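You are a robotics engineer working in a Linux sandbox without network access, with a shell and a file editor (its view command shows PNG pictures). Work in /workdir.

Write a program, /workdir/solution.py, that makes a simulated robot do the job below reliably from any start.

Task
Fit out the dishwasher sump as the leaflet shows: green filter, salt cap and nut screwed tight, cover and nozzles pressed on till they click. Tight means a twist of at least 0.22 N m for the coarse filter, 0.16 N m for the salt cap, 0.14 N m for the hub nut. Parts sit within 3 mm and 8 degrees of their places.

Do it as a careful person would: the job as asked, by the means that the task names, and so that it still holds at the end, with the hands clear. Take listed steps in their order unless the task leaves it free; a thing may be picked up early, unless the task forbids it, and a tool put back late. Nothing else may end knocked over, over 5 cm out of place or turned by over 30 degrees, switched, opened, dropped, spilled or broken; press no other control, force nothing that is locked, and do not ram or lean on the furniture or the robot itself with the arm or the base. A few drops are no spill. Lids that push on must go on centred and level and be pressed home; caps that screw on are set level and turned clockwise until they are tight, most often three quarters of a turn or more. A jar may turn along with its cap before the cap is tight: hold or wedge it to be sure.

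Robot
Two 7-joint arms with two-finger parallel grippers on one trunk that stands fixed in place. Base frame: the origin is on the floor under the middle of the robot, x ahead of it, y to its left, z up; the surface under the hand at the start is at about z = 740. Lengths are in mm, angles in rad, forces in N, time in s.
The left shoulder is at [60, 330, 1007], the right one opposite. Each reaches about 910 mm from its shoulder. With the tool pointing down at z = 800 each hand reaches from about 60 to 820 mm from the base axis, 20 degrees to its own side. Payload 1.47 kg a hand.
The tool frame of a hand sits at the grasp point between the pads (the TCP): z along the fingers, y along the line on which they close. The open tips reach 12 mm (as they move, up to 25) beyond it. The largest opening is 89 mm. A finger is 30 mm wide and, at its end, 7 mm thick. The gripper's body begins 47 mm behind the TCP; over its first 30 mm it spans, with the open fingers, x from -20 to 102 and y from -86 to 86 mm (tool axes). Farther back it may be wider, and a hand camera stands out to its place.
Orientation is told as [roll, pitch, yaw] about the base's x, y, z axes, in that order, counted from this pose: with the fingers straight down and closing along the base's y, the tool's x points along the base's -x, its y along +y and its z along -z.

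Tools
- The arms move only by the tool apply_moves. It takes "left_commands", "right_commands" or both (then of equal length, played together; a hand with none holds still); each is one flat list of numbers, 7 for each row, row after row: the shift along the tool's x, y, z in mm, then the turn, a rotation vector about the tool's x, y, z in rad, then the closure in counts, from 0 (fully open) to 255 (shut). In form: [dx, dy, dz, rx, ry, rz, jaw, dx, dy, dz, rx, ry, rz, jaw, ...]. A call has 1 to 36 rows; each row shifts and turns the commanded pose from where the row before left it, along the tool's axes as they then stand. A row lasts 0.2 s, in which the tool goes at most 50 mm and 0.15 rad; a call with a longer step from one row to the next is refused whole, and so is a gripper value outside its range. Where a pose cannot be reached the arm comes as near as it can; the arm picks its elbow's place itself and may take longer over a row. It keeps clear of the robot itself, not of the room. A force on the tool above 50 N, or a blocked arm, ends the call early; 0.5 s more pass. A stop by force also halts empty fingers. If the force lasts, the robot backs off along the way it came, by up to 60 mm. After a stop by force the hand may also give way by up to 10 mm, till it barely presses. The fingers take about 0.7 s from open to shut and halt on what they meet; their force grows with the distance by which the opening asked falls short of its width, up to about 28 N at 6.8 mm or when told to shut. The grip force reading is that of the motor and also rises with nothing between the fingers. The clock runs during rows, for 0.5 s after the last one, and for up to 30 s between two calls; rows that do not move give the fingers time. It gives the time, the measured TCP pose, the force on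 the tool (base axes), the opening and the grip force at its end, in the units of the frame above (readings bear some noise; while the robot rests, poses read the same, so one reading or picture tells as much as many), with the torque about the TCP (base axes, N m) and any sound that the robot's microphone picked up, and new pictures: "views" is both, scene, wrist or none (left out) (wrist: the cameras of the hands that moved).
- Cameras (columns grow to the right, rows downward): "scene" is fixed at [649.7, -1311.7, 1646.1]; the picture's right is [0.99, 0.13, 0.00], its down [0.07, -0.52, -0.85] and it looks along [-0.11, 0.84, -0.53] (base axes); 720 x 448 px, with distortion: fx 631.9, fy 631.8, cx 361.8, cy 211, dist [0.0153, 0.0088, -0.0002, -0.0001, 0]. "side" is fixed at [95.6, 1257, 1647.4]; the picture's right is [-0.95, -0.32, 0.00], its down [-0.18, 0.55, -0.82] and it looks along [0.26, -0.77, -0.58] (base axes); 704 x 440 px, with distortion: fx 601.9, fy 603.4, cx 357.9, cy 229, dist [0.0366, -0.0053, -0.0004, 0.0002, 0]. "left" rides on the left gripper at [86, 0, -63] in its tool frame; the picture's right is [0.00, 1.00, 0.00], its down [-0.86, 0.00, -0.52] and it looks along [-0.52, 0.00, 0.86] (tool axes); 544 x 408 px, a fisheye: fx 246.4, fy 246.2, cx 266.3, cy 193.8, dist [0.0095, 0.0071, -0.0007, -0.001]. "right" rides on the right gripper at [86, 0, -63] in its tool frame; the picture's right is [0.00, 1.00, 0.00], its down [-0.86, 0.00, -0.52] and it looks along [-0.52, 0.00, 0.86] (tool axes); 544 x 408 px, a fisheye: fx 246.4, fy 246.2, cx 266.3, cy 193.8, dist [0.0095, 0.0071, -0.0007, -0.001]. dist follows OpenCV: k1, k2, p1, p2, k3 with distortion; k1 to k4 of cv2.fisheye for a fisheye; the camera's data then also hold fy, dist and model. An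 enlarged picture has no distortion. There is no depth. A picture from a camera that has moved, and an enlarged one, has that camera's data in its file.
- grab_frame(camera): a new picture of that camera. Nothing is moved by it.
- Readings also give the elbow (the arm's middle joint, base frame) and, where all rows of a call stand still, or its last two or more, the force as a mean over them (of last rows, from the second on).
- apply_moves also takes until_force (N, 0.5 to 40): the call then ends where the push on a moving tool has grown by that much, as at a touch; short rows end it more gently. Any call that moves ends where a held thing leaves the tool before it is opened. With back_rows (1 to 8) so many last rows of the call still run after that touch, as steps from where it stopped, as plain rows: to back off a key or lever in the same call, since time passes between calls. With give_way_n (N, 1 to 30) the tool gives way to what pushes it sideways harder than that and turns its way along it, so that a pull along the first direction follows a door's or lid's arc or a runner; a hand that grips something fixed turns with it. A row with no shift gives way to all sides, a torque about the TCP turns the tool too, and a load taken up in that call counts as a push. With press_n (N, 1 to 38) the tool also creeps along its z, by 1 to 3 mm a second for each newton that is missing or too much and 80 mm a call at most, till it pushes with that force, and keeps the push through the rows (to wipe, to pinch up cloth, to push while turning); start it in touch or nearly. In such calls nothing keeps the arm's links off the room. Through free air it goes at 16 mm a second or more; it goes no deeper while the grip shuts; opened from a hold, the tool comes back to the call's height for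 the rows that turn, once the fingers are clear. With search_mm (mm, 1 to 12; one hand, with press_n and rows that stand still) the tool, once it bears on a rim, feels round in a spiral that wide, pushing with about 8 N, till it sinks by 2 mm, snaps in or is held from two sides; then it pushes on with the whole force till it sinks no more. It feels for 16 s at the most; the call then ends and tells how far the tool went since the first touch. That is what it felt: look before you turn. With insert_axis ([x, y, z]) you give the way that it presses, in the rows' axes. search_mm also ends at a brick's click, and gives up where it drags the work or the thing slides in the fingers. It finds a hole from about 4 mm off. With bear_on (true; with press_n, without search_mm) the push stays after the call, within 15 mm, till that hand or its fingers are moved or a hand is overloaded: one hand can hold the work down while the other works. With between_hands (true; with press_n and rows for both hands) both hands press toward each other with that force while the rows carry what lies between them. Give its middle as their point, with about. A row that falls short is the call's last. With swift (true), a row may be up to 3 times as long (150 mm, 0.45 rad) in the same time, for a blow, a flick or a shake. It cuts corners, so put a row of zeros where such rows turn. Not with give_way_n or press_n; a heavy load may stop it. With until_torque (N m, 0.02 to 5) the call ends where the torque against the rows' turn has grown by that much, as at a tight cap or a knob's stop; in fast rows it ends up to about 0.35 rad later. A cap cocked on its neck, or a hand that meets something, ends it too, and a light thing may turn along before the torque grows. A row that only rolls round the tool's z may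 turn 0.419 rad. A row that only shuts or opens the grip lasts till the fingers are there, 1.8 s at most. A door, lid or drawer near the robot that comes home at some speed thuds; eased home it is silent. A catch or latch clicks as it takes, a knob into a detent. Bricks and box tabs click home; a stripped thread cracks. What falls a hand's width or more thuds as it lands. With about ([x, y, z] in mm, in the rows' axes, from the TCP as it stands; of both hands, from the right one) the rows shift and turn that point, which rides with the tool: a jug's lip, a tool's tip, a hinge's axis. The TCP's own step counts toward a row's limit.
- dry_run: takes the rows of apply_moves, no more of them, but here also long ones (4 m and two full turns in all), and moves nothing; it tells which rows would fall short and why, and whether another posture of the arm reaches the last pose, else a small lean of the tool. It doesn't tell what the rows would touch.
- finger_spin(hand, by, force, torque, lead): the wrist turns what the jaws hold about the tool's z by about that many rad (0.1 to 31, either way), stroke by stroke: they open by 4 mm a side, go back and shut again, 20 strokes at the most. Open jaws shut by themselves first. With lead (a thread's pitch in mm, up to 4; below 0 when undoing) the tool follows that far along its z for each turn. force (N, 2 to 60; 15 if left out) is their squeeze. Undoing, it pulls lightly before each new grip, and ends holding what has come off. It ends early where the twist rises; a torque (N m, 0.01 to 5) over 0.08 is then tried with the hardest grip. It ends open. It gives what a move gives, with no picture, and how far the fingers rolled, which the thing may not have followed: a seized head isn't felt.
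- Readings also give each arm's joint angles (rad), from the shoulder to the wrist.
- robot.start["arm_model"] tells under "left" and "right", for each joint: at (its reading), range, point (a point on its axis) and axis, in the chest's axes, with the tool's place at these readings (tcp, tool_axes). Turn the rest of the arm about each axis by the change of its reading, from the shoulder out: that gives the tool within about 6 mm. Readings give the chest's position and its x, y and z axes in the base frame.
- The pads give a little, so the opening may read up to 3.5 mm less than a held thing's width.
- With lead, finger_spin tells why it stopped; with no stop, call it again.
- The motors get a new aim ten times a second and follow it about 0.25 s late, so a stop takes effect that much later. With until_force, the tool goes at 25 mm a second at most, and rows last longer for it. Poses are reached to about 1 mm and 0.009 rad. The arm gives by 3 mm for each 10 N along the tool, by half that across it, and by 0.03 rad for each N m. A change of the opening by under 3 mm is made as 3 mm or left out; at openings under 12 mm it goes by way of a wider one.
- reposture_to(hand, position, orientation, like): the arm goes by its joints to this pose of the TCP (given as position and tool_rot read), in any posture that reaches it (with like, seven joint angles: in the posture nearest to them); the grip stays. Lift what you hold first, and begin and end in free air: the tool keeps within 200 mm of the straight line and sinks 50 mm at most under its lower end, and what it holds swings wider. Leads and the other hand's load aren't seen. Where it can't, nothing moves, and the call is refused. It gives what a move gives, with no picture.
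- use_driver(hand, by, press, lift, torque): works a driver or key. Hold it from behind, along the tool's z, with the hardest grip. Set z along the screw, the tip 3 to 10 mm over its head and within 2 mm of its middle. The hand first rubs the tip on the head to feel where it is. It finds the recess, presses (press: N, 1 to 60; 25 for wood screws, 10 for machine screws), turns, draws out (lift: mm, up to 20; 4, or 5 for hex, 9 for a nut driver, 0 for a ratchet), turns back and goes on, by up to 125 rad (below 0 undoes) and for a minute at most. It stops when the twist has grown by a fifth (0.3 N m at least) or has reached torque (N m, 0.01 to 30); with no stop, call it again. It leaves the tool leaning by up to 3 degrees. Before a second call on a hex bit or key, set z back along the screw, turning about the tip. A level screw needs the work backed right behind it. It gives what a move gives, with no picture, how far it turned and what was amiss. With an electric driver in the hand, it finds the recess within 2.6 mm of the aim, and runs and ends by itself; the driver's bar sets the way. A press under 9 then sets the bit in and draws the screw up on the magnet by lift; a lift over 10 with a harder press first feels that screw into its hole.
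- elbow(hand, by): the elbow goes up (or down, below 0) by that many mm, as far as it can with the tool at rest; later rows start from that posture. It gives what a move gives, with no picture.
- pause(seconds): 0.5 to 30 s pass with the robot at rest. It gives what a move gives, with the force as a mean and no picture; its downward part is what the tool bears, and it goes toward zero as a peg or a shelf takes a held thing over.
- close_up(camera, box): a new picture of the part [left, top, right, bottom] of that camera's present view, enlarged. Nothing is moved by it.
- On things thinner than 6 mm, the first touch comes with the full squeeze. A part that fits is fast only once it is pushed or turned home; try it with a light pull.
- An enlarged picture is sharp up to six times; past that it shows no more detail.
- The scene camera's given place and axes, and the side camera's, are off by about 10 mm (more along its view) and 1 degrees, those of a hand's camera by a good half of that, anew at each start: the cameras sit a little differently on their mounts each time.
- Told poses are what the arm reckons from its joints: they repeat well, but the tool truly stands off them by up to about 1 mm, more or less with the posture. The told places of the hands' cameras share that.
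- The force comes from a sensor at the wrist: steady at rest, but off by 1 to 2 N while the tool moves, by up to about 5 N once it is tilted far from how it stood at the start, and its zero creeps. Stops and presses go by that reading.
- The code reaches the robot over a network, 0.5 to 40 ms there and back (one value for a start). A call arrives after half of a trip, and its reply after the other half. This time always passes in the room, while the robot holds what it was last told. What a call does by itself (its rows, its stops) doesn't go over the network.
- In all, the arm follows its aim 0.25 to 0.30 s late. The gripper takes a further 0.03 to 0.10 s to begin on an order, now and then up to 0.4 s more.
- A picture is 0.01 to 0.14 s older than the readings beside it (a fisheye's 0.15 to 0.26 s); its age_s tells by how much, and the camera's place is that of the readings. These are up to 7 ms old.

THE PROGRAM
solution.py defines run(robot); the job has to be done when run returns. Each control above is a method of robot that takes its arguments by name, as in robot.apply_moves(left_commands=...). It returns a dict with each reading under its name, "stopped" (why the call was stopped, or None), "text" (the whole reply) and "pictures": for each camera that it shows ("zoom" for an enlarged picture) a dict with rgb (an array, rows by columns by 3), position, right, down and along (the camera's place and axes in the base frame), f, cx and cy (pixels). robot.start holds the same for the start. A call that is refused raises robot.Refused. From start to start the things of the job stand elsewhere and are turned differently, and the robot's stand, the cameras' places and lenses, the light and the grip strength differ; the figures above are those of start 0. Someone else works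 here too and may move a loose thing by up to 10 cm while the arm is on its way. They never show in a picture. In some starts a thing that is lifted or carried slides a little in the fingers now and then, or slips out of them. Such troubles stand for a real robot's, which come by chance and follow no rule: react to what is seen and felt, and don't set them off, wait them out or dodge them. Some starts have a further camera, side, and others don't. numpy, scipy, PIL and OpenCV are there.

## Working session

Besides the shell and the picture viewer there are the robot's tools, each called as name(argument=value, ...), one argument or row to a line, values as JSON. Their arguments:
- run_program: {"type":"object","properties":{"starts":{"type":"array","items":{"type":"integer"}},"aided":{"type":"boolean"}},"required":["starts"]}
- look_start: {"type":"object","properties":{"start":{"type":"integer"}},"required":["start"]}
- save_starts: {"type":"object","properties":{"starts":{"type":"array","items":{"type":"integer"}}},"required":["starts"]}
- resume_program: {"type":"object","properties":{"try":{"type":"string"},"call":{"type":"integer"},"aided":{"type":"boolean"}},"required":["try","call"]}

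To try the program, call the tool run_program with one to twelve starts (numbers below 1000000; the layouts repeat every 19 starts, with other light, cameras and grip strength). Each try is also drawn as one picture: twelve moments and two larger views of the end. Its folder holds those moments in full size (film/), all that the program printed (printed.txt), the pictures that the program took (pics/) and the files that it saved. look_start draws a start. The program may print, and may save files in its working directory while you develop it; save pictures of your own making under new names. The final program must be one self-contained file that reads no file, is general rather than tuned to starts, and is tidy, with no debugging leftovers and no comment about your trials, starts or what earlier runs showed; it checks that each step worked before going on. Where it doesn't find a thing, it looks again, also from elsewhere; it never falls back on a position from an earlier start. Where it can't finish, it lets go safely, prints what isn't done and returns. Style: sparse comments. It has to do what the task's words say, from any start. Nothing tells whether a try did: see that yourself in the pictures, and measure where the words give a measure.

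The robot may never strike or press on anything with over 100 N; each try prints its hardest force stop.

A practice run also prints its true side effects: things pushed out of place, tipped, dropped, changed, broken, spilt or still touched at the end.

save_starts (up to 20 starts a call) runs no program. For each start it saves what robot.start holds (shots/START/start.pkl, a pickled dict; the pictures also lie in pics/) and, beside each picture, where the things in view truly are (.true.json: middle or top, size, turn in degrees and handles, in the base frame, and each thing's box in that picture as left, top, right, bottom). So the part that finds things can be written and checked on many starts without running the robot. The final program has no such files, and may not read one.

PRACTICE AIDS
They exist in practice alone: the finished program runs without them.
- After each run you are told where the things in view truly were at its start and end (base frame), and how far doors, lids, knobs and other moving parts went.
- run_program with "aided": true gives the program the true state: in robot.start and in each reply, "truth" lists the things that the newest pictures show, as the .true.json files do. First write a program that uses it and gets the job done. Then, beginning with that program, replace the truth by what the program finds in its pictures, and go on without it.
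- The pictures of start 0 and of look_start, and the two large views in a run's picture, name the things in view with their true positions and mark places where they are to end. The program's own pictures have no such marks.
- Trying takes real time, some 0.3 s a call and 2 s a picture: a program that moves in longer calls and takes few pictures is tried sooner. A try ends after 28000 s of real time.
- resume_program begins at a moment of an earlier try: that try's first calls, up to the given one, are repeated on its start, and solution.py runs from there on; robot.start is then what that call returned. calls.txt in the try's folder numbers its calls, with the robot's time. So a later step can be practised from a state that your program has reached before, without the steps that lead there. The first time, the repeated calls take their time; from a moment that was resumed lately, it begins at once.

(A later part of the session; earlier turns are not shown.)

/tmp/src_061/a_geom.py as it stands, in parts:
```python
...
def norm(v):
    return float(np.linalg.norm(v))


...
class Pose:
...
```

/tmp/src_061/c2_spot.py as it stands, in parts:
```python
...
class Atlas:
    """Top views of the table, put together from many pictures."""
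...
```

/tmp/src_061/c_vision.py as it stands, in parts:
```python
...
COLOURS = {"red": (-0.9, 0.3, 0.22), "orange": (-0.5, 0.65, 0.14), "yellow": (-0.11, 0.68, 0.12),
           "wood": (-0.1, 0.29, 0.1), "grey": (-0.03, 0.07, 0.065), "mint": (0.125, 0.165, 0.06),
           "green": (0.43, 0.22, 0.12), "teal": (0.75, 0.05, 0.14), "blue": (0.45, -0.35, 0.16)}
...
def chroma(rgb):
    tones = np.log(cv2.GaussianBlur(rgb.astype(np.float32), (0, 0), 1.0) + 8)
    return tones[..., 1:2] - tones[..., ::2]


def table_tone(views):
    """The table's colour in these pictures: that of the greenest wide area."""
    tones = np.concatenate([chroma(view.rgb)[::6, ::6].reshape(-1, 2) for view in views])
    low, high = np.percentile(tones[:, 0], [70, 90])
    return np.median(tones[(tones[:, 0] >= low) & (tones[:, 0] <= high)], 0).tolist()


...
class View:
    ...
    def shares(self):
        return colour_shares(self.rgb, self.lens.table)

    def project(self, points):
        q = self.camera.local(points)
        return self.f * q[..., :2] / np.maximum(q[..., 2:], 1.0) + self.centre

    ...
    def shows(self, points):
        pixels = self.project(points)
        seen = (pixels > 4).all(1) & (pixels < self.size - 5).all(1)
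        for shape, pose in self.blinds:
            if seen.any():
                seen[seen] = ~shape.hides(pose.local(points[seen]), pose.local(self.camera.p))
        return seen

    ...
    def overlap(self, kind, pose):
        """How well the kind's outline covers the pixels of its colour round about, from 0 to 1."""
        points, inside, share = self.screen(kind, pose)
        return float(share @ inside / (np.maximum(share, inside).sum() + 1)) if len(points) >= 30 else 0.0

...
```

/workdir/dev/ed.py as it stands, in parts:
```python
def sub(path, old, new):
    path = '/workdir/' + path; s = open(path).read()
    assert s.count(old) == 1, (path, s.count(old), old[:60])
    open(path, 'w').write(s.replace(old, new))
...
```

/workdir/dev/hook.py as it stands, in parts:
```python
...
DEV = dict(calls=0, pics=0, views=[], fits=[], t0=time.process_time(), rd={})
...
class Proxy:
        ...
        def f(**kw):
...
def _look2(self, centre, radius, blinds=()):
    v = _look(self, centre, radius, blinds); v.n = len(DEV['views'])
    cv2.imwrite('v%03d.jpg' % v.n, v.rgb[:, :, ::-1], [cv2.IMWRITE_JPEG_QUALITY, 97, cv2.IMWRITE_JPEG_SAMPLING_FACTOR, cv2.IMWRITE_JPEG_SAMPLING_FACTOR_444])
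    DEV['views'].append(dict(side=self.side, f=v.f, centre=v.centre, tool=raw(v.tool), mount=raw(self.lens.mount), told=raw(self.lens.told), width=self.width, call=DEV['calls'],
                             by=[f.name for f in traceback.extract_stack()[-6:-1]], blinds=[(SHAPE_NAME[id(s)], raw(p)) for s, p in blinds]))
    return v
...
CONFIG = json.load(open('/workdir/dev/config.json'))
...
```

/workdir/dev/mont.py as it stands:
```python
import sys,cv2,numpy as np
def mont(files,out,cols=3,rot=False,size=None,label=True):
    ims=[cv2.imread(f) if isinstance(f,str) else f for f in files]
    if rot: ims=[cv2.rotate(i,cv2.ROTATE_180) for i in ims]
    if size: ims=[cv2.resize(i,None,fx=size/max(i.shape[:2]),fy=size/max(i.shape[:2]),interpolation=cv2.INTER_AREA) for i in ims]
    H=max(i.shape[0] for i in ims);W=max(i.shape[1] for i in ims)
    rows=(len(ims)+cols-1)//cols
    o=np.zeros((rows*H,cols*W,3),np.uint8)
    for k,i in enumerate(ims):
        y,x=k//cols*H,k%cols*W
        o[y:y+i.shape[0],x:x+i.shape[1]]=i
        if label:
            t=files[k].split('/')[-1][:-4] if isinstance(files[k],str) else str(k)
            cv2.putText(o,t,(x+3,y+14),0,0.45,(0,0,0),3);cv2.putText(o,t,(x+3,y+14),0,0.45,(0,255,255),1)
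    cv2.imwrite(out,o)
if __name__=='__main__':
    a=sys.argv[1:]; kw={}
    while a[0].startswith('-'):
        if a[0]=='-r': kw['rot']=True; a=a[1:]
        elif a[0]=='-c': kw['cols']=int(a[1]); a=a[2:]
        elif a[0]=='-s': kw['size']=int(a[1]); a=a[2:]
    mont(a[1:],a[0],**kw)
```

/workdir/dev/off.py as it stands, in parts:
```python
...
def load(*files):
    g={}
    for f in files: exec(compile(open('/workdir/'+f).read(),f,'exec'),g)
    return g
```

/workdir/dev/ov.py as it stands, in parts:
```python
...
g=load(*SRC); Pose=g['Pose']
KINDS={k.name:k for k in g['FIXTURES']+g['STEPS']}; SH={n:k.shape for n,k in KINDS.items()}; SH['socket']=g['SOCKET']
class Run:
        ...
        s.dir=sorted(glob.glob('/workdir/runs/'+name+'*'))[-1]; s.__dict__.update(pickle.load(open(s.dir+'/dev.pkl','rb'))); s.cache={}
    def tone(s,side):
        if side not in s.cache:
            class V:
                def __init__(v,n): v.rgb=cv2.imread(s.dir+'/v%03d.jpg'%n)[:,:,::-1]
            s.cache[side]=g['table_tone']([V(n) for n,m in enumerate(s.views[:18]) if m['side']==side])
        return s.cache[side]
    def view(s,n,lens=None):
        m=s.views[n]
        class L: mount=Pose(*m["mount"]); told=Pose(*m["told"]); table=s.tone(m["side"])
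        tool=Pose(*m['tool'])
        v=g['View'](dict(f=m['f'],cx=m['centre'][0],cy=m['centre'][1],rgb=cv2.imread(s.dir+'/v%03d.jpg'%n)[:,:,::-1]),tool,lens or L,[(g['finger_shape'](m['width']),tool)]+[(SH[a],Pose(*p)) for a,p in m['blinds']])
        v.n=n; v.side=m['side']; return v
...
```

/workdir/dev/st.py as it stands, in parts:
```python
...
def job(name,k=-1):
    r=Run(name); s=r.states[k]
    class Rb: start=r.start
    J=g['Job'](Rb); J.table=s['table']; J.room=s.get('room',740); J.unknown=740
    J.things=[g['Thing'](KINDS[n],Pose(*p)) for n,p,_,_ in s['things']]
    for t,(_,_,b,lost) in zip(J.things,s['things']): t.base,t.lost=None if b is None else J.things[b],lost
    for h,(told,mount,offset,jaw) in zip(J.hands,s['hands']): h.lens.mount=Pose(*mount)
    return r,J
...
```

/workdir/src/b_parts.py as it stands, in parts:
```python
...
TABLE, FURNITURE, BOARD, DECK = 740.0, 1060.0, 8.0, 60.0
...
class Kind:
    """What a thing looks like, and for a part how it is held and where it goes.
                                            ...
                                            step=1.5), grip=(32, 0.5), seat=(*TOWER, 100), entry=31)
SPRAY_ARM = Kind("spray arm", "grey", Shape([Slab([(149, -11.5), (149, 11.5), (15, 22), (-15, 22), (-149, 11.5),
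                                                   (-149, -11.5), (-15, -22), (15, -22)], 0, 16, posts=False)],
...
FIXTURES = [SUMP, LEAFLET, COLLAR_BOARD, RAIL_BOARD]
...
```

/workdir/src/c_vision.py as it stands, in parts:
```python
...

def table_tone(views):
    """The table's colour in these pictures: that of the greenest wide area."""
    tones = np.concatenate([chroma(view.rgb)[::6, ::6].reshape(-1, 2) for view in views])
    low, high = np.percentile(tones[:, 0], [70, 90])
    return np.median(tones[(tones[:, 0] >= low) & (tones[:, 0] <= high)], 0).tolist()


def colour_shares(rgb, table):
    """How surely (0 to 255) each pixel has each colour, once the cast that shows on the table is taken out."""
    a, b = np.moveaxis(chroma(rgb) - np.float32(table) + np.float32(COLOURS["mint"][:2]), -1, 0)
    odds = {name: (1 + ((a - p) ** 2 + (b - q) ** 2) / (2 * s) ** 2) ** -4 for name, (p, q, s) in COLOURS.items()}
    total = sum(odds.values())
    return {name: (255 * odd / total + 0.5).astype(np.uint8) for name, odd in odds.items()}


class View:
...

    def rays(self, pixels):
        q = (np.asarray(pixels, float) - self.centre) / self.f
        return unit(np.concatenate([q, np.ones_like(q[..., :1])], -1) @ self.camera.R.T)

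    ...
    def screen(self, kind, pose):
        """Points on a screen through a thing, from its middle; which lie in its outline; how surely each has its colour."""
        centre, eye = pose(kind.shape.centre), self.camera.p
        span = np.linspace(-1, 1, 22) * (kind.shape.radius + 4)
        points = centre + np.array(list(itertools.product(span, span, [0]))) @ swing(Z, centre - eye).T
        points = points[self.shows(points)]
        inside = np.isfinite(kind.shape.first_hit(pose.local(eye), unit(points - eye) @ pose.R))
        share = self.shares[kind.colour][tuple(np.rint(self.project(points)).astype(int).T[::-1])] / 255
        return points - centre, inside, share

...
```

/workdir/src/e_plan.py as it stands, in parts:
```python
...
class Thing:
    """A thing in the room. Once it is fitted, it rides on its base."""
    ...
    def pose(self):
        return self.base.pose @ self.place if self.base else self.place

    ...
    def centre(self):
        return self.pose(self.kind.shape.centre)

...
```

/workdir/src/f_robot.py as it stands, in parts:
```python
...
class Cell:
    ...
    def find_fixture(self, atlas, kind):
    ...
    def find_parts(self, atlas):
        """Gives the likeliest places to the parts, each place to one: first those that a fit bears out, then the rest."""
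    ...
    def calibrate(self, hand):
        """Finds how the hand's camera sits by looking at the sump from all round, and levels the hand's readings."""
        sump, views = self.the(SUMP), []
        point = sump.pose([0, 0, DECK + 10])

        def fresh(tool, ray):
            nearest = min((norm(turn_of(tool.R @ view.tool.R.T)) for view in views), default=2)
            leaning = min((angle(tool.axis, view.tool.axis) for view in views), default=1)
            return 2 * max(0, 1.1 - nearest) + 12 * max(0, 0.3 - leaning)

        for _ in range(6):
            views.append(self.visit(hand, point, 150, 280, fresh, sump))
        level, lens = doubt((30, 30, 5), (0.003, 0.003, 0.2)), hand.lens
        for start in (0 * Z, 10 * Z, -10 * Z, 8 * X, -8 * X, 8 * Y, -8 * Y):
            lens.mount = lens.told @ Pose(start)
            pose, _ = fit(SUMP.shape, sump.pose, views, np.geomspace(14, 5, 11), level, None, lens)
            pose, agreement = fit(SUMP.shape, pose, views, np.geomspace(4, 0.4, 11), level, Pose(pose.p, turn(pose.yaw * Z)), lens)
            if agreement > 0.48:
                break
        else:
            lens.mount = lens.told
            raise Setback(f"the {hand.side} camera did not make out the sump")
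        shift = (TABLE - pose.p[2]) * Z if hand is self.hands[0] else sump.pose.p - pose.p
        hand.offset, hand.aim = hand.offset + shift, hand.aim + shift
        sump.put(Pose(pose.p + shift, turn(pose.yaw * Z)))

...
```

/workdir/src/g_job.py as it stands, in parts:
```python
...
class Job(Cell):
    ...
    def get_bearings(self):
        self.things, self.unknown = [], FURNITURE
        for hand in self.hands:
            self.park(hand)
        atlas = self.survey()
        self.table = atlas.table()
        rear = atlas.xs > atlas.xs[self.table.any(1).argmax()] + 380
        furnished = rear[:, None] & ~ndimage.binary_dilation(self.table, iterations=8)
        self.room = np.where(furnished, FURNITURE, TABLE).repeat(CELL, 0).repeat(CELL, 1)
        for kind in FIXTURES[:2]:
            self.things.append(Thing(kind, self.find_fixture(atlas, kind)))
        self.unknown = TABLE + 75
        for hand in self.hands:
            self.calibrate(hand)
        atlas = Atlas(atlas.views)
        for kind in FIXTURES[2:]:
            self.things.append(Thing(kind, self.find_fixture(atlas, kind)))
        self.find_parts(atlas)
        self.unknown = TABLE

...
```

```bash
cd /workdir; cat > /tmp/t.py <<'EOF'
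from ov import *
import collections
rows=pickle.load(open('/tmp/marg.pkl','rb'))
runs={}
def deck(r,side):
    key='deck'+side
    if key not in r.cache:
        ks=[k for k,m_ in enumerate(r.views) if 'calibrate' in m_['by'] and m_['side']==side][:6]
        if not ks: return None
        sump=[Pose(*p) for nme,p,_,_ in r.states[0]['things'] if nme=='sump'][0]; C=[]
        for k in ks:
            v=r.view(k); P=sump(np.array([[x,y,60] for x in np.arange(-100,-30,6) for y in np.arange(30,70,6)],float)); P=P[v.shows(P)]
            px=np.rint(v.project(P)).astype(int); C.append(g['chroma'](v.rgb)[px[:,1],px[:,0]])
        r.cache[key]=(np.median(np.concatenate(C),0)+[.14,.123]).tolist()
    return r.cache[key]
for n,v in rows.items():
    kind=KINDS[n]; O=[]
    for s,name,i in sorted(v)[::1 if 'nozzle' not in n else 4]:
        if s<0.6 and not (name[-3:] in ('194',) and s>.43): continue
        r=runs.get(name) or runs.setdefault(name,Run(name)); f=r.fits[i]; pose=Pose(*f['pose'])
        if r.views[0]['call']>20: continue
        a=np.mean([r.view(k).overlap(kind,pose) for k in f['views']]); V=[r.view(k) for k in f['views']]
        for w in V: w.lens.table=deck(r,w.side)
        b=np.mean([w.overlap(kind,pose) for w in V]); O.append((a,b))
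    O=np.array(O); print('%-14s'%n,len(O),'table',np.sort(O[:,0])[[0,1,2,len(O)//2]].round(2),'deck',np.sort(O[:,1])[[0,1,2,len(O)//2]].round(2))
EOF
./py /tmp/t.py
```

```text
teal nozzle    52 table [0.36 0.38 0.54 0.82] deck [0.35 0.4  0.54 0.82]
orange nozzle  20 table [0.69 0.72 0.72 0.78] deck [0.71 0.71 0.72 0.78]
check valve    43 table [0.91 0.92 0.93 0.96] deck [0.92 0.93 0.93 0.96]
impeller       32 table [0.18 0.5  0.51 0.76] deck [0.51 0.52 0.58 0.75]
pump cover     37 table [0.23 0.6  0.69 0.84] deck [0.6  0.66 0.67 0.83]
salt cap       34 table [0.89 0.89 0.91 0.94] deck [0.9  0.91 0.92 0.93]
sieve plate    36 table [0.26 0.44 0.53 0.66] deck [0.45 0.47 0.54 0.66]
fine filter    38 table [0.1  0.14 0.15 0.47] deck [0.33 0.33 0.34 0.46]
coarse filter  35 table [0.55 0.57 0.58 0.67] deck [0.57 0.58 0.58 0.67]
bearing ring   29 table [0.37 0.38 0.46 0.57] deck [0.37 0.39 0.43 0.59]
spray arm      25 table [0.34 0.37 0.38 0.59] deck [0.3  0.3  0.36 0.58]
hub nut        35 table [0.56 0.6  0.63 0.77] deck [0.4  0.51 0.54 0.75]
```

```bash
cd /workdir; cat src/d_arm.py | sed -n 1,324p; grep -n "\.table\b" src/*.py dev/hook.py dev/ov.py | cut -c1-140
```

```text
# ---------------------------------------------------------------- arms, grippers and their cameras

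OPEN, PAD, STANDOFF = 88.7, 15.0, 30.0
MAST = np.array([-100.0, 0.0, 0.0])


class Setback(Exception):
    """A step that went wrong and may be tried again."""


class Refusal(Setback):
    """A move for which there was no way."""


def reach(width):
    """How far the fingertips stand beyond the TCP."""
    return float(np.interp(width, [0, 8, 19, 33, 47, 61, 75, OPEN], [24, 24.6, 25, 24.6, 23.1, 20.4, 17.1, 12]))


def gripper_boxes(width):
    """(low corner, high corner) of the boxes that make up a gripper, fingers first, in the tool frame."""
    tip, inner = reach(width), width / 2
    knuckle = float(np.interp(width, [0, 18, 47, OPEN], [54, 62, 75, 88]))
    side = [((-PAD, inner, tip - 12), (PAD, inner + 7, tip)),
            ((-PAD, inner, tip - 46), (PAD, inner + 13, tip - 12)),
            ((-PAD, inner + 3, tip - 62), (PAD, inner + 30, tip - 42)),
            ((-9, inner + 3, tip - 100), (9, knuckle, tip - 52))]
    fingers = [box for (x0, y0, z0), (x1, y1, z1) in side
               for box in (((x0, y0, z0), (x1, y1, z1)), ((x0, -y1, z0), (x1, -y0, z1)))]
    return np.array(fingers + [((-22, -53, -75), (29, 53, -44)), ((-38, -53, -160), (38, 53, -75)),
                               ((-59, -30, -120), (-30, 30, -78)), ((70, -18, -100), (112, 18, -45)),
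                               ((30, -12, -132), (90, 12, -90))], float)


@functools.lru_cache(None)
def gripper_points(width):
    """Points over the faces of a gripper: a fine net on its fingers, and a coarse one on the rest."""
    def net(boxes, step):
        points = []
        for low, high in boxes:
            grid = np.stack(np.meshgrid(*(np.linspace(a, b, int((b - a) / step) + 2) for a, b in zip(low, high))), -1)
            points.append(grid[((grid == low) | (grid == high)).any(-1)])
        return np.concatenate(points)

    boxes = gripper_boxes(width)
    return net(boxes[:4], 3), net(boxes[4:], 10)


def tool_down(yaw, lean=0.0):
    return turn(yaw * Z) @ turn(lean * Y) @ DOWN


def finger_shape(width, margin=1.5):
    return Shape([block((low + high)[:2] / 2, (high - low)[:2] + 2 * margin, low[2], high[2] + margin)
                  for low, high in gripper_boxes(width)[:10]], step=50)


class Chain:
    """An arm's kinematics, for many postures at a time."""

    def __init__(self, model, chest):
        self.at, (self.low, self.high) = np.array(model["at"]), np.array(model["range"]).T
        self.axes, self.points = unit(np.array(model["axis"]) @ chest.R.T), chest(model["point"])
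        self.tool = chest @ Pose(model["tcp"], Rotation.from_matrix(np.array(model["tool_axes"]).T).as_matrix())
        self.sense = np.sign(self.axes[0, 2])
        self.crosses = [np.cross(np.eye(3), axis) for axis in self.axes]

    def forward(self, q):
        R, t = np.tile(np.eye(3), (len(q), 1, 1)), np.zeros((len(q), 3))
        points, axes = np.zeros((2, len(q), 7, 3))
        turns = (q - self.at)[:, :, None, None]
        for i, K in enumerate(self.crosses):
            points[:, i], axes[:, i] = R @ self.points[i] + t, R @ self.axes[i]
            R = R @ (np.eye(3) + np.sin(turns[:, i]) * K + (1 - np.cos(turns[:, i])) * (K @ K))
            t = points[:, i] - R @ self.points[i]
        return R @ self.tool.p + t, R @ self.tool.R, points, axes

    def solve(self, places, turns, q, swivel=0.05):
        """Postures near q for these tool poses; NaN where there is none."""
        q, live = np.array(q, float), np.flatnonzero(~np.isnan(q).any(1))
        ease = np.array([1, 1, swivel, 1, 1, 1, 1])
        for _ in range(24):
            if not len(live):
                break
            p, R, points, axes = self.forward(q[live])
            error = np.c_[(places[live] - p) / 300, Rotation.from_matrix(turns[live] @ R.transpose(0, 2, 1)).as_rotvec()]
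            J = np.concatenate([np.cross(axes, p[:, None] - points) / 300, axes], 2) * ease[:, None]
            step = (J @ np.linalg.solve(J.transpose(0, 2, 1) @ J + 1e-4 * np.eye(6), error[..., None]))[..., 0] * ease
            q[live] += step / np.maximum(1, np.abs(step).max(1, keepdims=True) / 0.5)
            live = live[np.abs(error).max(1) > 2e-3]
        q[live] = np.nan
        return q

    def near(self, poses, q):
        places, turns = np.array([pose.p for pose in poses]), np.array([pose.R for pose in poses])
        return self.solve(places, turns, np.broadcast_to(q, (len(poses), 7)))

    def stops(self, start, goal, depth=3):
        """Postures by way of which the joints go to the goal while the tool keeps near a straight line."""
        places, turns = self.forward(np.linspace(start, goal, 9))[:2]
        straight = np.linspace(places[0], places[-1], 9)
        if depth and (np.linalg.norm(places - straight, axis=1).max() > 70 or (straight - places)[:, 2].max() > 20):
            middle = self.near([Pose(straight[4], turns[4])], (start + goal) / 2)
            if self.slack(middle)[0] > 0.05:
                return self.stops(start, middle[0], depth - 1) + self.stops(middle[0], goal, depth - 1)
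        return [goal]

    def limbs(self, q):
        """Points along the middle of the arm, from the elbow to the gripper."""
        places, turns, points, _ = self.forward(q)
        wrist = np.stack([places - behind * turns[:, :, 2] for behind in (240, 195)], 1)
        return np.concatenate([np.linspace(points[:, 3], points[:, 5], 6, axis=1), wrist], 1)

    def carry(self, q, points):
        """Where these points of the tool frame are in each posture."""
        places, turns = self.forward(q)[:2]
        return points @ turns.transpose(0, 2, 1) + places[:, None]

    def slack(self, q):
        """The least room to a joint limit, a stretched elbow or a straight wrist, in rad."""
        room = np.minimum(q - self.low, self.high - q).min(1)
        return np.nan_to_num(np.min([room, q[:, 3] - 0.62, q[:, 5]], 0), nan=-1)

    def postures(self, poses, margin=0.12):
        """A roomy posture for each tool pose, with the elbow up if that will do; NaN where there is none."""
        places, turns = np.array([pose.p for pose in poses]), np.array([pose.R for pose in poses])
        wrists = places - 230 * turns[:, :, 2] - self.points[0]
        found, best = np.full((len(poses), 7), np.nan), np.full(len(poses), margin)
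        for swivel, roll in itertools.product((0.0, 0.5, -0.5, 1.0, -1.0), (0.0, 1.7, -1.7)):
            todo = np.flatnonzero((best < 0.3) & (np.linalg.norm(wrists, axis=1) < 730))
            if not len(todo):
                break
            q = np.tile([0, 0.6, swivel, 1.9, roll, 1.2, 0], (len(todo), 1))
            q[:, 0] = self.sense * np.arctan2(wrists[todo, 1], wrists[todo, 0]) - swivel
            M = self.forward(q)[1].transpose(0, 2, 1) @ turns[todo]
            q[:, 6] = self.sense * np.arctan2(M[:, 1, 0] - M[:, 0, 1], M[:, 0, 0] + M[:, 1, 1])
            q = wrap(self.solve(places[todo], turns[todo], q))
            slack = self.slack(q)
            better = slack > best[todo] + 0.1 * abs(swivel)
            found[todo[better]], best[todo[better]] = q[better], slack[better]
        return found


class Lens:
    """Where a hand's camera is told to sit, where it was found to sit, and how the table looks to it."""

    def __init__(self, picture, tool):
        self.told = Pose((86.0, 0.0, -63.4), tool.R.T @ axes_of(picture))
        self.mount, self.table = self.told, None
        self.f, self.centre = picture["f"], np.array([picture["cx"], picture["cy"]])
        self.size = np.array(picture["rgb"].shape[1::-1])

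    def box(self, points):
        """The part of the fisheye picture that holds these points of the tool frame."""
        q = self.mount.local(points)
        pixels = self.centre + self.f * unit(q[:, :2]) * np.arctan2(np.hypot(q[:, 0], q[:, 1]), q[:, 2])[:, None]
        middle = (pixels.min(0) + pixels.max(0)) / 2
        half = np.clip(np.ptp(pixels, axis=0).max() / 2, 42, 140)
        middle = np.clip(middle, half, self.size - 1 - half)
        return [int(v) for v in (*(middle - half), *(middle + half))]


def axes_of(picture):
    return Rotation.from_matrix(np.c_[picture["right"], picture["down"], picture["along"]]).as_matrix()


class Hand:
    def __init__(self, robot, side, readings):
        self.robot, self.side, self.readings = robot, side, readings
        chest = Pose(readings["chest position"], np.array(readings["chest axes"]).T)
        self.chain = Chain(robot.start["arm_model"][side], chest)
        self.shoulder = self.chain.points[0]
        self.outward = np.sign(self.shoulder[1])
        self.home = Pose((250, 520 * self.outward, 1060), tool_down(1.2 * self.outward))
        self.midway = Pose((450, 280 * self.outward, 1060), tool_down(0))
        self.offset = np.zeros(3)
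        self.lens = Lens(robot.start["pictures"][side], self.pose)
        self.aim, self.jaw = self.pose, 0
        self.load, self.hold, self.clicks, self.bare, self.shunned = None, None, 0, np.zeros(3), []

    def reading(self, name):
        return np.array(self.readings[f"{self.side}_{name}"], float)

    @property
    def pose(self):
        turned = Rotation.from_euler("xyz", self.reading("tool_rot")).as_matrix()
        return Pose(self.reading("position") + self.offset, turned @ DOWN)

    @property
    def width(self):
        return float(self.reading("gripper_width"))

    @property
    def joints(self):
        return self.reading("joint angles")

    @property
    def felt(self):
        return self.reading("ft_force") - self.bare

    @property
    def twist(self):
        return self.reading("torque")[2]

    @property
    def carried(self):
        return self.pose @ self.hold.tool.inv()

    def postures(self, poses):
        """Postures for these tool poses, near the present one where that leaves room."""
        near = self.chain.near(poses, self.joints)
        poor = np.flatnonzero((self.chain.slack(near) < 0.35) | (np.nan_to_num(np.abs(near - self.joints)).max(1) > 1.0))
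        if len(poor):
            near[poor] = self.chain.postures([poses[k] for k in poor])
        return near

    def raised(self, pose, joints, level):
        """The pose lifted toward this level as far as the joints allow, and drawn in if need be: (pose, posture)."""
        poses = [pose]
        for z in np.arange(level, pose.p[2], -25)[::-1]:
            lifted = pose + (z - pose.p[2]) * Z
            wrist = lifted.p - 230 * pose.axis - self.shoulder
            excess = norm(wrist[:2]) - np.sqrt(max(700 ** 2 - wrist[2] ** 2, 0))
            poses.append(lifted + -max(excess, 0) * unit(wrist * [1, 1, 0]))
        postures = self.chain.near(poses, joints)
        top = np.argmin(np.r_[self.chain.slack(postures[1:]) > -0.1, False])
        return poses[top], postures[top] if top else joints

    def call(self, control, aim, **arguments):
        try:
            reply = getattr(self.robot, control)(**arguments)
        except self.robot.Refused as refusal:
            raise Refusal(f"the robot refused a move ({refusal})")
        self.readings.update(reply)
        self.clicks += sum("heard" in text and ("snap" in text or "click" in text) for text in reply["text"].splitlines())
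        now = self.pose
        kept = not reply["stopped"] and norm(aim.p - now.p) < 2.5 and norm(turn_of(aim.R @ now.R.T)) < 0.03
        self.aim = aim if kept else now
        if self.load and abs(self.width - self.hold.width) > 2.5:
            self.load.lost, self.hold.width = self.width < 1.5, self.width
            raise Setback(f"the {self.load.kind.name} slipped {'from' if self.load.lost else 'in'} the fingers")
        return reply["stopped"]

    def play(self, path, **options):
        """Runs the tool through these poses, one row each, and tells why it stopped early, if it did."""
        for first in range(0, len(path), 36):
            poses, rows = path[first:first + 36], []
            for before, after in zip([self.aim] + poses, poses):
                rows += [*before.local(after.p), *turn_of(before.R.T @ after.R), self.jaw]
            options[f"{self.side}_commands"] = [float(v) for v in rows]
            stopped = self.call("apply_moves", poses[-1], **options)
            if stopped or self.aim is not poses[-1]:
                return stopped

    def move(self, goal, pace=45.0, **options):
        return self.play(line(self.aim, goal, pace), **options)

    def go(self, *poses, pace=45.0):
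        """Moves through free air, and makes sure that it got there."""
        path = [step for start, goal in zip((self.aim,) + poses, poses) for step in line(start, goal, pace)]
        if self.play(path):
            raise Setback(f"the {self.side} hand was stopped on its way")
        if norm(self.pose.p - poses[-1].p) > 2.5:
            self.move(poses[-1], pace)
        if norm(self.pose.p - poses[-1].p) > 8:
            raise Setback(f"the {self.side} hand fell short of its goal")

    def tare(self):
        self.bare = self.reading("ft_force")

    def bear(self, force, shift=0 * Z, give=0.12):
        """One short step toward pushing straight down with this force, giving way sideways by `give` mm for each N."""
        side = self.felt * [1, 1, 0]
        aim = self.aim + (shift + give * side * (norm(side) > 1) - np.clip(0.35 * (force - self.felt[2]), -6, 2.5) * Z)
        if not self.play([aim]):
            self.aim = aim

    def sink(self, seat, force, beyond=3.0):
        """Goes down toward the height `seat` till something clicks, or till this force takes it no further."""
        clicks, stalls = self.clicks, 0
        for _ in range(70):
            before = self.pose.p[2]
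            if self.clicks > clicks or before < seat - beyond or stalls >= (1 if before < seat + 1.5 and force < 10 else 4):
                break
            self.bear(force + 2)
            stalls = stalls + 1 if self.felt[2] > force and before - self.pose.p[2] < 0.4 else 0

    def ease_off(self):
        for _ in range(8):
            if self.felt[2] > 1.5 or norm(self.felt[:2]) > 2.5:
                self.bear(-1)

    def set_jaws(self, width):
        jaw = int(np.clip(round((OPEN - width) / 0.349), 0, 255))
        if jaw != self.jaw:
            self.jaw = jaw
            self.play([self.aim])

    def rest(self, seconds=0.6):
        self.call("pause", self.aim, seconds=seconds)

    def glide(self, goal, joints):
        stops = self.chain.stops(self.joints, joints)
        poses = [Pose(p, R) for p, R in zip(*self.chain.forward(np.array(stops))[:2])][:-1] + [goal]
        for pose, like in zip(poses, stops):
            orientation = Rotation.from_matrix(pose.R @ DOWN.T).as_euler("xyz")
            if self.call("reposture_to", pose, hand=self.side, position=(pose.p - self.offset).tolist(),
                         orientation=orientation.tolist(), like=like.tolist()):
                raise Setback(f"the {self.side} arm was stopped on its way")

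    def look(self, centre, radius, blinds=()):
        """An enlarged picture of a ball in the room."""
        ball = centre + circle(0 * Z, radius, radius)[0] @ swing(Z, centre - self.pose(self.lens.mount.p)).T
        picture = self.robot.close_up(camera=self.side, box=self.lens.box(self.pose.local(ball)))["pictures"]["zoom"]
        tool = Pose(self.pose.p, axes_of(picture) @ self.lens.told.R.T)
        return View(picture, tool, self.lens, [(finger_shape(self.width), tool), *blinds])


def line(start, goal, pace):
    twist = turn_of(start.R.T @ goal.R)
    n = max(1, int(np.ceil(max(norm(goal.p - start.p) / pace, norm(twist) / 0.14))))
    return [Pose(start.p + (goal.p - start.p) * k / n, start.R @ turn(twist * k / n)) for k in range(1, n)] + [goal]
src/c_vision.py:49:        return colour_shares(self.rgb, self.lens.table)
src/d_arm.py:151:        self.mount, self.table = self.told, None
src/f_robot.py:11:        self.things, self.table, self.unknown, self.room = [], None, FURNITURE, TABLE
src/f_robot.py:145:            hand.lens.table = table_tone(views[-9:])
src/f_robot.py:155:        return self.table & (Terrain(things).plain[::CELL, ::CELL] < TABLE + 1)
src/g_job.py:53:        plain, inland, found = terrain.plain[::CELL, ::CELL], ndimage.binary_erosion(self.table, iterations=15), []
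src/g_job.py:204:        ground = Terrain(self.others(part), TABLE * ndimage.binary_erosion(self.table, iterations=10).repeat(CELL, 0).repea
src/g_job.py:585:        self.table = atlas.table()
src/g_job.py:586:        rear = atlas.xs > atlas.xs[self.table.any(1).argmax()] + 380
src/g_job.py:587:        furnished = rear[:, None] & ~ndimage.binary_dilation(self.table, iterations=8)
dev/hook.py:79:    state = dict(call=DEV['calls'], table=job.table, room=job.room, things=[(t.kind.name, raw(t.place), T.index(t.base) if t.
dev/hook.py:162:            init(self, robot); self.hands[0].readings.update(now); self.table = state['table']; self.room = state['room']; s
dev/hook.py:168:                h.lens.table = table_tone([type('V', (), dict(rgb=cv2.imread('/workdir/runs/%s/v%03d.jpg' % (CONFIG['resume'
```

```bash
cd /workdir; cat > /tmp/e2.py <<'EOF'
from ed import *
sub(C, '''def table_tone(views):
    """The table's colour in these pictures: that of the greenest wide area."""
''', '''def table_cast(views):
    """The colour cast of these pictures, going by the table: the greenest wide area."""
''')
sub(C, '''    return np.median(tones[(tones[:, 0] >= low) & (tones[:, 0] <= high)], 0).tolist()


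def colour_shares(rgb, table):
    """How surely (0 to 255) each pixel has each colour, once the cast that shows on the table is taken out."""
    a, b = np.moveaxis(chroma(rgb) - np.float32(table) + np.float32(COLOURS["mint"][:2]), -1, 0)
''', '''    return np.median(tones[(tones[:, 0] >= low) & (tones[:, 0] <= high)], 0) - COLOURS["mint"][:2]


def deck_cast(views, sump):
    """The colour cast of these pictures, going by a bare patch of the sump's deck."""
    points = sump(list(itertools.product(range(-100, -30, 6), range(30, 70, 6), [DECK])))
    tones = [chroma(view.rgb)[view.cells(points[view.shows(points)])] for view in views]
    return np.median(np.concatenate(tones), 0) - (-0.015, 0.04)


def colour_shares(rgb, cast):
    """How surely (0 to 255) each pixel has each colour. Dull is grey that is not washed out to white."""
    a, b = np.moveaxis(chroma(rgb) - np.float32(cast), -1, 0)
''')
sub(C, '''    total = sum(odds.values())
''', '''    total = sum(odds.values())
    odds["dull"] = odds["grey"] * np.interp(rgb.max(2), [232, 248], [1, 0])
''')
sub(C, "colour_shares(self.rgb, self.lens.table)", "colour_shares(self.rgb, self.lens.cast)")
sub(C, '''    def rays(self, pixels):
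''', '''    def cells(self, points):
        return tuple(np.rint(self.project(points)).astype(int).T[::-1])

    def rays(self, pixels):
''')
sub(C, "self.shares[kind.colour][tuple(np.rint(self.project(points)).astype(int).T[::-1])] / 255", "self.shares[kind.colour][self.cells(points)] / 255")
sub(B, 'Kind("spray arm", "grey", Shape', 'Kind("spray arm", "dull", Shape')
sub(D, "where it was found to sit, and how the table looks to it.", "where it was found to sit, and its colour cast.")
sub(D, "self.mount, self.table = self.told, None", "self.mount, self.cast = self.told, None")
sub(F, "            hand.lens.table = table_tone(views[-9:])\n", "            if self.unknown > TABLE:\n                hand.lens.cast = table_cast(views[-9:])\n")
sub(F, '''        shift = (TABLE - pose.p[2]) * Z if hand''', '''        lens.cast = deck_cast(views, pose)
        shift = (TABLE - pose.p[2]) * Z if hand''')
sub(G, '''        atlas = Atlas(atlas.views)
''', '''        for view in atlas.views:
            del view.shares
        atlas = Atlas(atlas.views)
''')
sub(H, "width=self.width, call=DEV['calls'],", "width=self.width, call=DEV['calls'], cast=self.lens.cast,")
import re
s=open(H).read()
s=re.sub(r"h\.lens\.table = table_tone\(.*\n", "h.lens.cast = [m.get('cast') for m in old['views'] if m['side'] == h.side][-1]\n                if h.lens.cast is None: h.lens.cast = table_cast([type('V', (), dict(rgb=cv2.imread('/workdir/runs/%s/v%03d.jpg' % (CONFIG['resume'][0], n))[:, :, ::-1])) for n, m in enumerate(old['views'][:18]) if m['side'] == h.side])\n", s)
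open(H,'w').write(s)
s=open('/workdir/dev/ov.py').read()
a=s.index("    def tone(s,side):"); b=s.index("    def view(s,n")
s=s[:a]+'''    def tone(s,side):
        if side not in s.cache:
            s.cache[side]=[m.get('cast') for m in s.views if m['side']==side][-1]
            if s.cache[side] is None:
                s.cache[side]=(0,0); ks=[k for k,m in enumerate(s.views) if 'calibrate' in m['by'] and m['side']==side][-6:]
                V=[s.view(k) for k in ks]
                for v in V: v.lens.mount=Pose(*s.states[0]['hands'][side=='right'][1])
                if ks: s.cache[side]=g['deck_cast'](V,[Pose(*p) for n,p,_,_ in s.states[0]['things'] if n=='sump'][0])
        return s.cache[side]
'''+s[b:].replace('table=s.tone','cast=s.tone')
open('/workdir/dev/ov.py','w').write(s)
EOF
./py /tmp/e2.py; grep -n '"print"\|shares' src/c2_spot.py; grep -n "def __call__" -A4 src/a_geom.py; ls dev; cat dev/tparts.py 2>/dev/null | head -40
```

```text
21:            self.layers.append((rgb, weight.astype(np.float32), view.shares))
36:        for view, (rgb, weight, shares) in zip(self.views, self.layers):
39:            layers = 16 * np.sqrt(rgb + np.float32(8)), weight, shares.get(colour, shares["mint"]) / np.float32(255)
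46:            if colour == "print":
68:    def __call__(self, points):
69-        return np.asarray(points, float) @ self.R.T + self.p
70-
71-    def __add__(self, shift):
72-        return Pose(self.p + shift, self.R)
a_geom_old.py
cal.py
config.json
ed.py
fix0.pkl
fx.py
g_parts.py
g_sump.py
geo.py
hook.py
lay0.pkl
lay1.pkl
lay10.pkl
lay11.pkl
lay12.pkl
lay13.pkl
lay14.pkl
lay15.pkl
lay16.pkl
lay17.pkl
lay18.pkl
lay2.pkl
lay3.pkl
lay4.pkl
lay5.pkl
lay6.pkl
lay7.pkl
lay8.pkl
lay9.pkl
lib0.py
lib1.py
marg.py
marg2.py
mont.py
off.py
ov.py
rz.py
st.py
sum.sh
sv.py
svcal.pkl
tune.py
v1
x1.py
x2.py
x3.py
x30.py
x4.py
x5.py
x_lib.py
x_res.py
```

```bash
cd /workdir; cat > dev/tparts.py <<'EOF'
from st import *
from multiprocessing import Pool
def one(name):
    try: r,J=job(name,0)
    except Exception as e: return None
    if len(r.views)<30 or r.views[0]['call']>20: return None
    ref=[t for t in J.things]
    V=[r.view(n) for n in range(18)]
    for v in V: v.lens.mount=Pose(*r.states[0]['hands'][v.side=='right'][1])
    J.things=ref[:2]; A=Atlas(V); msg=[]
    for k in FIXTURES[2:]:
        J.things.append(Thing(k,J.find_fixture(A,k)))
    J.find_parts(A)
    for t in J.things[2:]:
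        d=min(norm((t.centre-o.centre)[:2]) for o in ref if o.kind is t.kind)
        if d>6 or t.lost: msg.append('%s %.0f %s%s'%(t.kind.name,d,t.centre.round(),' LOST'*t.lost))
    return name,msg
names=[d.split('/')[-2] for d in sorted(glob.glob('/workdir/runs/0[56]*/dev.pkl'))]
with Pool(3) as p:
    n=0
    for res in p.imap(one,names):
        if res:
            n+=1
            if res[1]: print(*res,flush=True)
print(n,'runs')
EOF
nproc; time ./py dev/tparts.py 2>&1 | tail -40
```

```text
2
Still running in the background as job /tmp/bash_jobs.1000/3ae1a024e0c0 (pid 15660).
```

```bash
cd /workdir; for s in 196 194; do echo == $s; grep -v "       \. [rl] " runs/069_start$s/log.txt | awk '/DROPPED teal/{f=1} f' | grep -v "spot\|regain\|sight_arm\|settings" | cut -c1-170 | head -$([ $s = 196 ] && echo 24 || echo 75); done
```

```text
== 196
 931 1300.6   DROPPED teal nozzle [375.59 -57.   864.95] tilt 0.1>169 yaw -14.8
 933 1303.1   ! SETBACK in plug the teal nozzle slipped from the fingers
 933 1303.1 > withdraw 
 944 1325.3 > look_on_place teal nozzle
 950 1332.5     fit#185 look_on_place teal nozzle v [162, 163] score 0.72 [376.96 -67.01 856.86] tilt 6.1>99 yaw -0.3 moved [ 1.41 -6.39  4.52] [-6.04 -0.95 -0.33]
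 950 1332.5 > search teal nozzle
 956 1340.8 > survey 
1017 1414.6 < survey  cpu 4.1
1017 1414.6 > study right teal nozzle
1023 1428.7     fit#204 pin_down teal nozzle v [184, 185] score 0.68 [457.68 -77.98 807.46] tilt 72.5>76 yaw 90.2 moved [ 0.14  2.04 -7.43] [ -7.74  13.87 -25.95]
1023 1428.7     fit#205 pin_down teal nozzle v [184, 185] score 0.64 [459.61 -78.31 808.37] tilt 70.8>83 yaw 112.1 moved [ 0.83  1.83 -6.2 ] [ -7.3   19.02 -16.57]
1023 1428.7     fit#206 pin_down teal nozzle v [184, 185] score 0.67 [458.09 -77.79 809.61] tilt 80.5>77 yaw 100.1 moved [ 0.45  2.62 -6.77] [-15.91  13.54 -25.85]
1023 1428.7     fit#207 pin_down teal nozzle v [184, 185] score 0.62 [457.89 -77.96 806.88] tilt 67.9>78 yaw 70.6 moved [ 1.02 -1.94  0.1 ] [ 12.65 -20.46  76.74]
1023 1428.7     fit#208 pin_down teal nozzle v [184, 185] score 0.67 [457.53 -77.85 806.96] tilt 69.4>75 yaw 72.3 moved [ 0.02 -0.12  0.08] [ 1.84 -5.55 -2.95]
1023 1428.7 < study True cpu 3.5
1023 1428.7 < search None cpu 16.9
1023 1428.7 > dislodge teal nozzle 
1023 1428.7 > detour teal nozzle 
1023 1428.7 > turn_arm -0.577821199535288 0.2
1050 1479.3 < turn_arm None cpu 3.4
1050 1479.3 > detour teal nozzle 
1050 1479.3 > drag teal nozzle
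1050 1479.3 < drag False cpu 0.1
1050 1479.3   ! SETBACK in dislodge no way was found to take the teal nozzle
== 194
1111 1498.4   DROPPED teal nozzle [ 593.38 -145.88  866.22] tilt 0.3>-165 yaw 84.3
1113 1501.1   ! SETBACK in plug the teal nozzle slipped from the fingers
1113 1501.1 > withdraw 
1122 1514.6 > look_on_place teal nozzle
1128 1522.1     fit#223 look_on_place teal nozzle v [196, 197] score 0.68 [ 584.62 -144.75  854.04] tilt 3.1>-62 yaw -5.6 moved [-4.   -0.74  1.96] [ 2.62  1.58 -5.59]
1128 1522.1 > search teal nozzle
1134 1530.5 > survey 
1192 1597.1 < survey  cpu 4.3
1192 1597.1 > study right teal nozzle
1198 1613.8     fit#239 pin_down teal nozzle v [218, 219] score 0.93 [ 572.12 -592.25  749.7 ] tilt 90.4>-60 yaw -151.1 moved [-0.13 -0.79 -0.05] [-14.58  25.51  -1.94]
1198 1613.8 < study False cpu 0.7
1198 1613.8   ! SETBACK in search the teal nozzle was not found
1198 1613.8 > withdraw 
1206 1627.7 > look_on_place teal nozzle
1212 1638.5     fit#242 look_on_place teal nozzle v [222, 223] score 0.69 [ 583.44 -146.3   853.81] tilt 10.4>-0 yaw 7.0 moved [-3.38 -1.67  1.97] [ 0.66 10.43  6.91]
1212 1638.5 > search teal nozzle
1218 1646.6 > survey 
1276 1723.0 < survey  cpu 4.4
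1276 1723.0 > study right teal nozzle
1283 1738.9     fit#261 pin_down teal nozzle v [244, 245] score 0.99 [ 530.2  -615.01  748.98] tilt 89.5>-151 yaw -62.8 moved [ 0.05 -1.05  0.75] [-9.08 -2.48 -2.75]
1283 1738.9 < study False cpu 0.8
1283 1738.9   ! SETBACK in search the teal nozzle was not found
1283 1738.9 > withdraw 
1291 1753.1 > look_on_place teal nozzle
1297 1759.3     fit#264 look_on_place teal nozzle v [248, 249] score 0.80 [ 580.77 -145.31  856.28] tilt 12.8>-1 yaw 3.9 moved [-5.55 -0.7   3.59] [ 0.61 12.79  3.74]
1297 1759.3 > inspect teal nozzle 
1301 1762.6     fit#268 inspect teal nozzle v [251] score 0.32 [ 586.58 -146.46  850.86] tilt 2.0>-13 yaw 4.7 moved [-1.16  0.18  0.76] [0.1  3.26 0.16]
1301 1762.6     fit#269 inspect teal nozzle v [251] score 0.30 [ 588.11 -146.59  852.82] tilt 6.4>-172 yaw 5.2 moved [-1.22 -0.04 -0.34] [ 0.52 -5.06  0.69]
1301 1762.6     fit#270 inspect teal nozzle v [251] score 0.22 [ 586.94 -146.48  857.92] tilt 2.6>110 yaw 3.7 moved [-1.35  0.72  1.81] [-2.83  0.4  -0.85]
1301 1762.6 > press_home teal nozzle
1322 1785.4     sink 33 N: at +3.6 felt [-2.2  0.4 34.5] 
1330 1792.5 > inspect teal nozzle 2.7
1336 1797.8     fit#273 inspect teal nozzle v [253] score 0.30 [ 584.02 -143.39  852.78] tilt 8.2>-11 yaw 2.2 moved [-2.71 -0.39  2.43] [ 3.17  7.88 -1.97]
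1340 1801.3     fit#275 inspect teal nozzle v [253, 255] score 0.23 [ 584.25 -145.19  850.89] tilt 10.8>-26 yaw 7.7 moved [-2.09  0.17  0.19] [4.3  9.52 3.61]
1340 1801.3   ! SETBACK in inspect the teal nozzle does not sit on its place
1340 1801.3 > withdraw 
1347 1811.9 > study right teal nozzle
1353 1823.9     fit#278 pin_down teal nozzle v [258, 259] score 0.78 [ 586.67 -144.02  854.14] tilt 8.5>-119 yaw -32.5 moved [-2.32  0.84  2.71] [  7.79  -1.39 -36.17]
1353 1823.9     fit#279 pin_down teal nozzle v [258, 259] score 0.84 [ 595.34 -144.76  862.35] tilt 54.7>-179 yaw 170.5 moved [-1.84  1.42  6.4 ] [-79.17  -8.22 153.  ]
1353 1823.9     fit#280 pin_down teal nozzle v [258, 259] score 0.78 [ 586.67 -144.02  854.14] tilt 8.5>-119 yaw -32.5 moved [-2.32  0.84  2.71] [  7.79  -1.39 -36.17]
1353 1823.9     fit#281 pin_down teal nozzle v [258, 259] score 0.83 [ 595.35 -145.16  862.19] tilt 54.8>178 yaw -164.5 moved [ 2.91 -0.   -1.13] [ -53.99  -14.27 -169.7 
1353 1823.9     fit#282 pin_down teal nozzle v [258, 259] score 0.87 [ 594.83 -147.53  860.93] tilt 52.0>164 yaw 159.5 moved [ 0.11 -0.31 -1.02] [ -2.05   2.92 -14.66]
1353 1823.9 < study True cpu 3.8
1353 1823.9 > pick teal nozzle <right cost 2.4 [ 584.83 -144.73  892.03] tilt 33.9>-16 yaw -15.7 w 18+12 q [ 0.21  0.87  0.    0.99  0.27  1.81 -2.66]>
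1360 1835.7     fit#283 pick teal nozzle v [260] score 0.52 [ 594.73 -147.14  860.78] tilt 51.8>166 yaw 161.1 moved [-0.14  0.14 -0.11] [0.11 0.24 1.64]
1364 1839.5     fit#284 check_grip teal nozzle v [261] score 0.50 [ 594.38 -147.13  894.76] tilt 49.5>163 yaw 161.2 moved [-0.01  0.43 -0.19] [-0.76  2.59 -1.74]
1364 1839.5 > plug right
1369 1844.8     fit#285 check_grip teal nozzle v [262] score 0.59 [ 580.14 -208.09  881.69] tilt 0.5>-156 yaw 80.0 moved [-0.05  0.11 -0.03] [ 0.22 -0.41  0.01]
1373 1847.3     fit#288 plug socket v [263, 264] score 0.88 [ 590.03 -144.42  852.24] tilt 1.4>73 yaw 79.8 moved [0.07 0.32 0.09] [ 0.05 -0.01 -0.  ]
1382 1854.2     sink 2.5 N: at -1.9 felt [-1.3  0.4  2.7] 
1394 1863.0     sink 8 N: at +4.4 felt [0.7 0.  9.6] 
1400 1867.4     sink 18 N: at +2.9 felt [-0.8  0.2 20. ] 
1409 1874.6 > inspect teal nozzle 
1416 1881.3     fit#291 inspect teal nozzle v [266] score 0.11 [ 591.99 -142.4   853.79] tilt 4.0>-151 yaw 75.5 moved [-0.05 -0.68  3.72] [-0.28 -2.74 -1.64]
1416 1881.3     fit#292 inspect teal nozzle v [266] score 0.11 [ 591.91 -142.33  854.11] tilt 4.3>-156 yaw 74.5 moved [-0.22 -0.58  1.04] [-0.4  -3.21 -2.61]
1416 1881.3     fit#293 inspect teal nozzle v [266] score 0.11 [ 592.03 -143.88  857.64] tilt 13.0>172 yaw 71.2 moved [-1.8  -1.46  1.32] [ -3.26 -12.19  -6.37]
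1420 1886.0     fit#297 inspect teal nozzle v [266, 268] score 0.11 [ 587.34 -145.6   850.52] tilt 7.9>93 yaw 75.2 moved [-1.42 -2.22 -0.72] [-8.14 -0.88 -1.45]
1420 1886.0     fit#298 inspect teal nozzle v [266, 268] score 0.12 [ 588.69 -145.01  855.36] tilt 3.1>123 yaw 77.3 moved [-0.31 -2.63  1.21] [-2.88 -2.03  0.54]
1420 1886.0     fit#299 inspect teal nozzle v [266, 268] score 0.16 [ 589.03 -142.46  856.31] tilt 8.7>-123 yaw 77.6 moved [-0.56 -1.97 -0.95] [ 6.97 -5.14  0.51]
1420 1886.0   ! SETBACK in inspect the teal nozzle does not sit on its place
1420 1886.0 > withdraw 
1427 1896.0 > study right teal nozzle
1433 1904.3     fit#302 pin_down teal nozzle v [271, 272] score 0.00 [ 592.56 -129.13  876.88] tilt 104.1>-99 yaw 74.8 moved [ 2.29  2.18 12.05] [  27.78  136.15 -107.85]
1433 1904.3     fit#303 pin_down teal nozzle v [271, 272] score 0.00 [ 590.39 -137.08  866.03] tilt 10.6>-11 yaw -89.1 moved [ 3.71  4.39 14.71] [ -15.25    5.09 -165.  ]
1433 1904.3     fit#304 pin_down teal nozzle v [271, 272] score 0.00 [ 595.08 -149.42  877.46] tilt 98.2>86 yaw -104.3 moved [ 7.11  3.3  13.75] [-97.25  15.48   8.45]
1433 1904.3     fit#305 pin_down teal nozzle v [271, 272] score 0.00 [ 590.43 -137.09  866.09] tilt 11.3>-6 yaw -89.2 moved [4.28 2.75 7.39] [-72.56 -60.42 -60.9 ]
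1433 1904.3     fit#306 pin_down teal nozzle v [271, 272] score 0.00 [ 592.7  -128.08  878.3 ] tilt 105.9>-95 yaw 86.4 moved [0.74 1.07 1.1 ] [1.99 1.79 3.74]
1433 1904.3 < study False cpu 3.6
1433 1904.3 > search teal nozzle
1439 1915.3 > study right teal nozzle
1445 1924.2     fit#310 pin_down teal nozzle v [275, 276] score 0.00 [ 526.94 -599.95  746.25] tilt 63.2>-166 yaw -171.1 moved [ -0.26  -9.58 -11.01] [-40.96 -13.31  79.5
1445 1924.2     fit#311 pin_down teal nozzle v [275, 276] score 0.01 [ 519.97 -605.74  766.48] tilt 166.6>-154 yaw -90.6 moved [  0.01 -14.13  -6.43] [-155.95   -0.78  -2
1445 1924.2     fit#312 pin_down teal nozzle v [275, 276] score 0.07 [ 511.81 -603.77  751.97] tilt 81.4>-39 yaw -38.5 moved [  2.55 -17.95  -8.61] [  -3.74   73.92 -138.
1445 1924.2     fit#313 pin_down teal nozzle v [275, 276] score 0.99 [ 529.88 -614.85  749.87] tilt 91.0>-150 yaw 35.3 moved [-0.11 -0.03  0.68] [   1.26    0.47 -150.09]
1445 1924.2 < study False cpu 1.9
```

```bash
cd /workdir; ./py dev/ov.py 069_start196 /tmp/o1.png -c 4 -s 330 185 204; ./py dev/ov.py 069_start194 /tmp/o2.png -c 4 -s 330 223 264 282 283 285 v265-268; ./py dev/mont.py -r -c 1 -s 1320 /tmp/o.png /tmp/o1.png /tmp/o2.png >/dev/null 2>&1; python3 -c "
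import cv2,numpy as np
a=cv2.imread('/tmp/o1.png');b=cv2.imread('/tmp/o2.png');cv2.imwrite('/tmp/o.png',np.vstack([a,b]))"; cat /tmp/bash_jobs.1000/3ae1a024e0c0/stdout
```

```text
2
```

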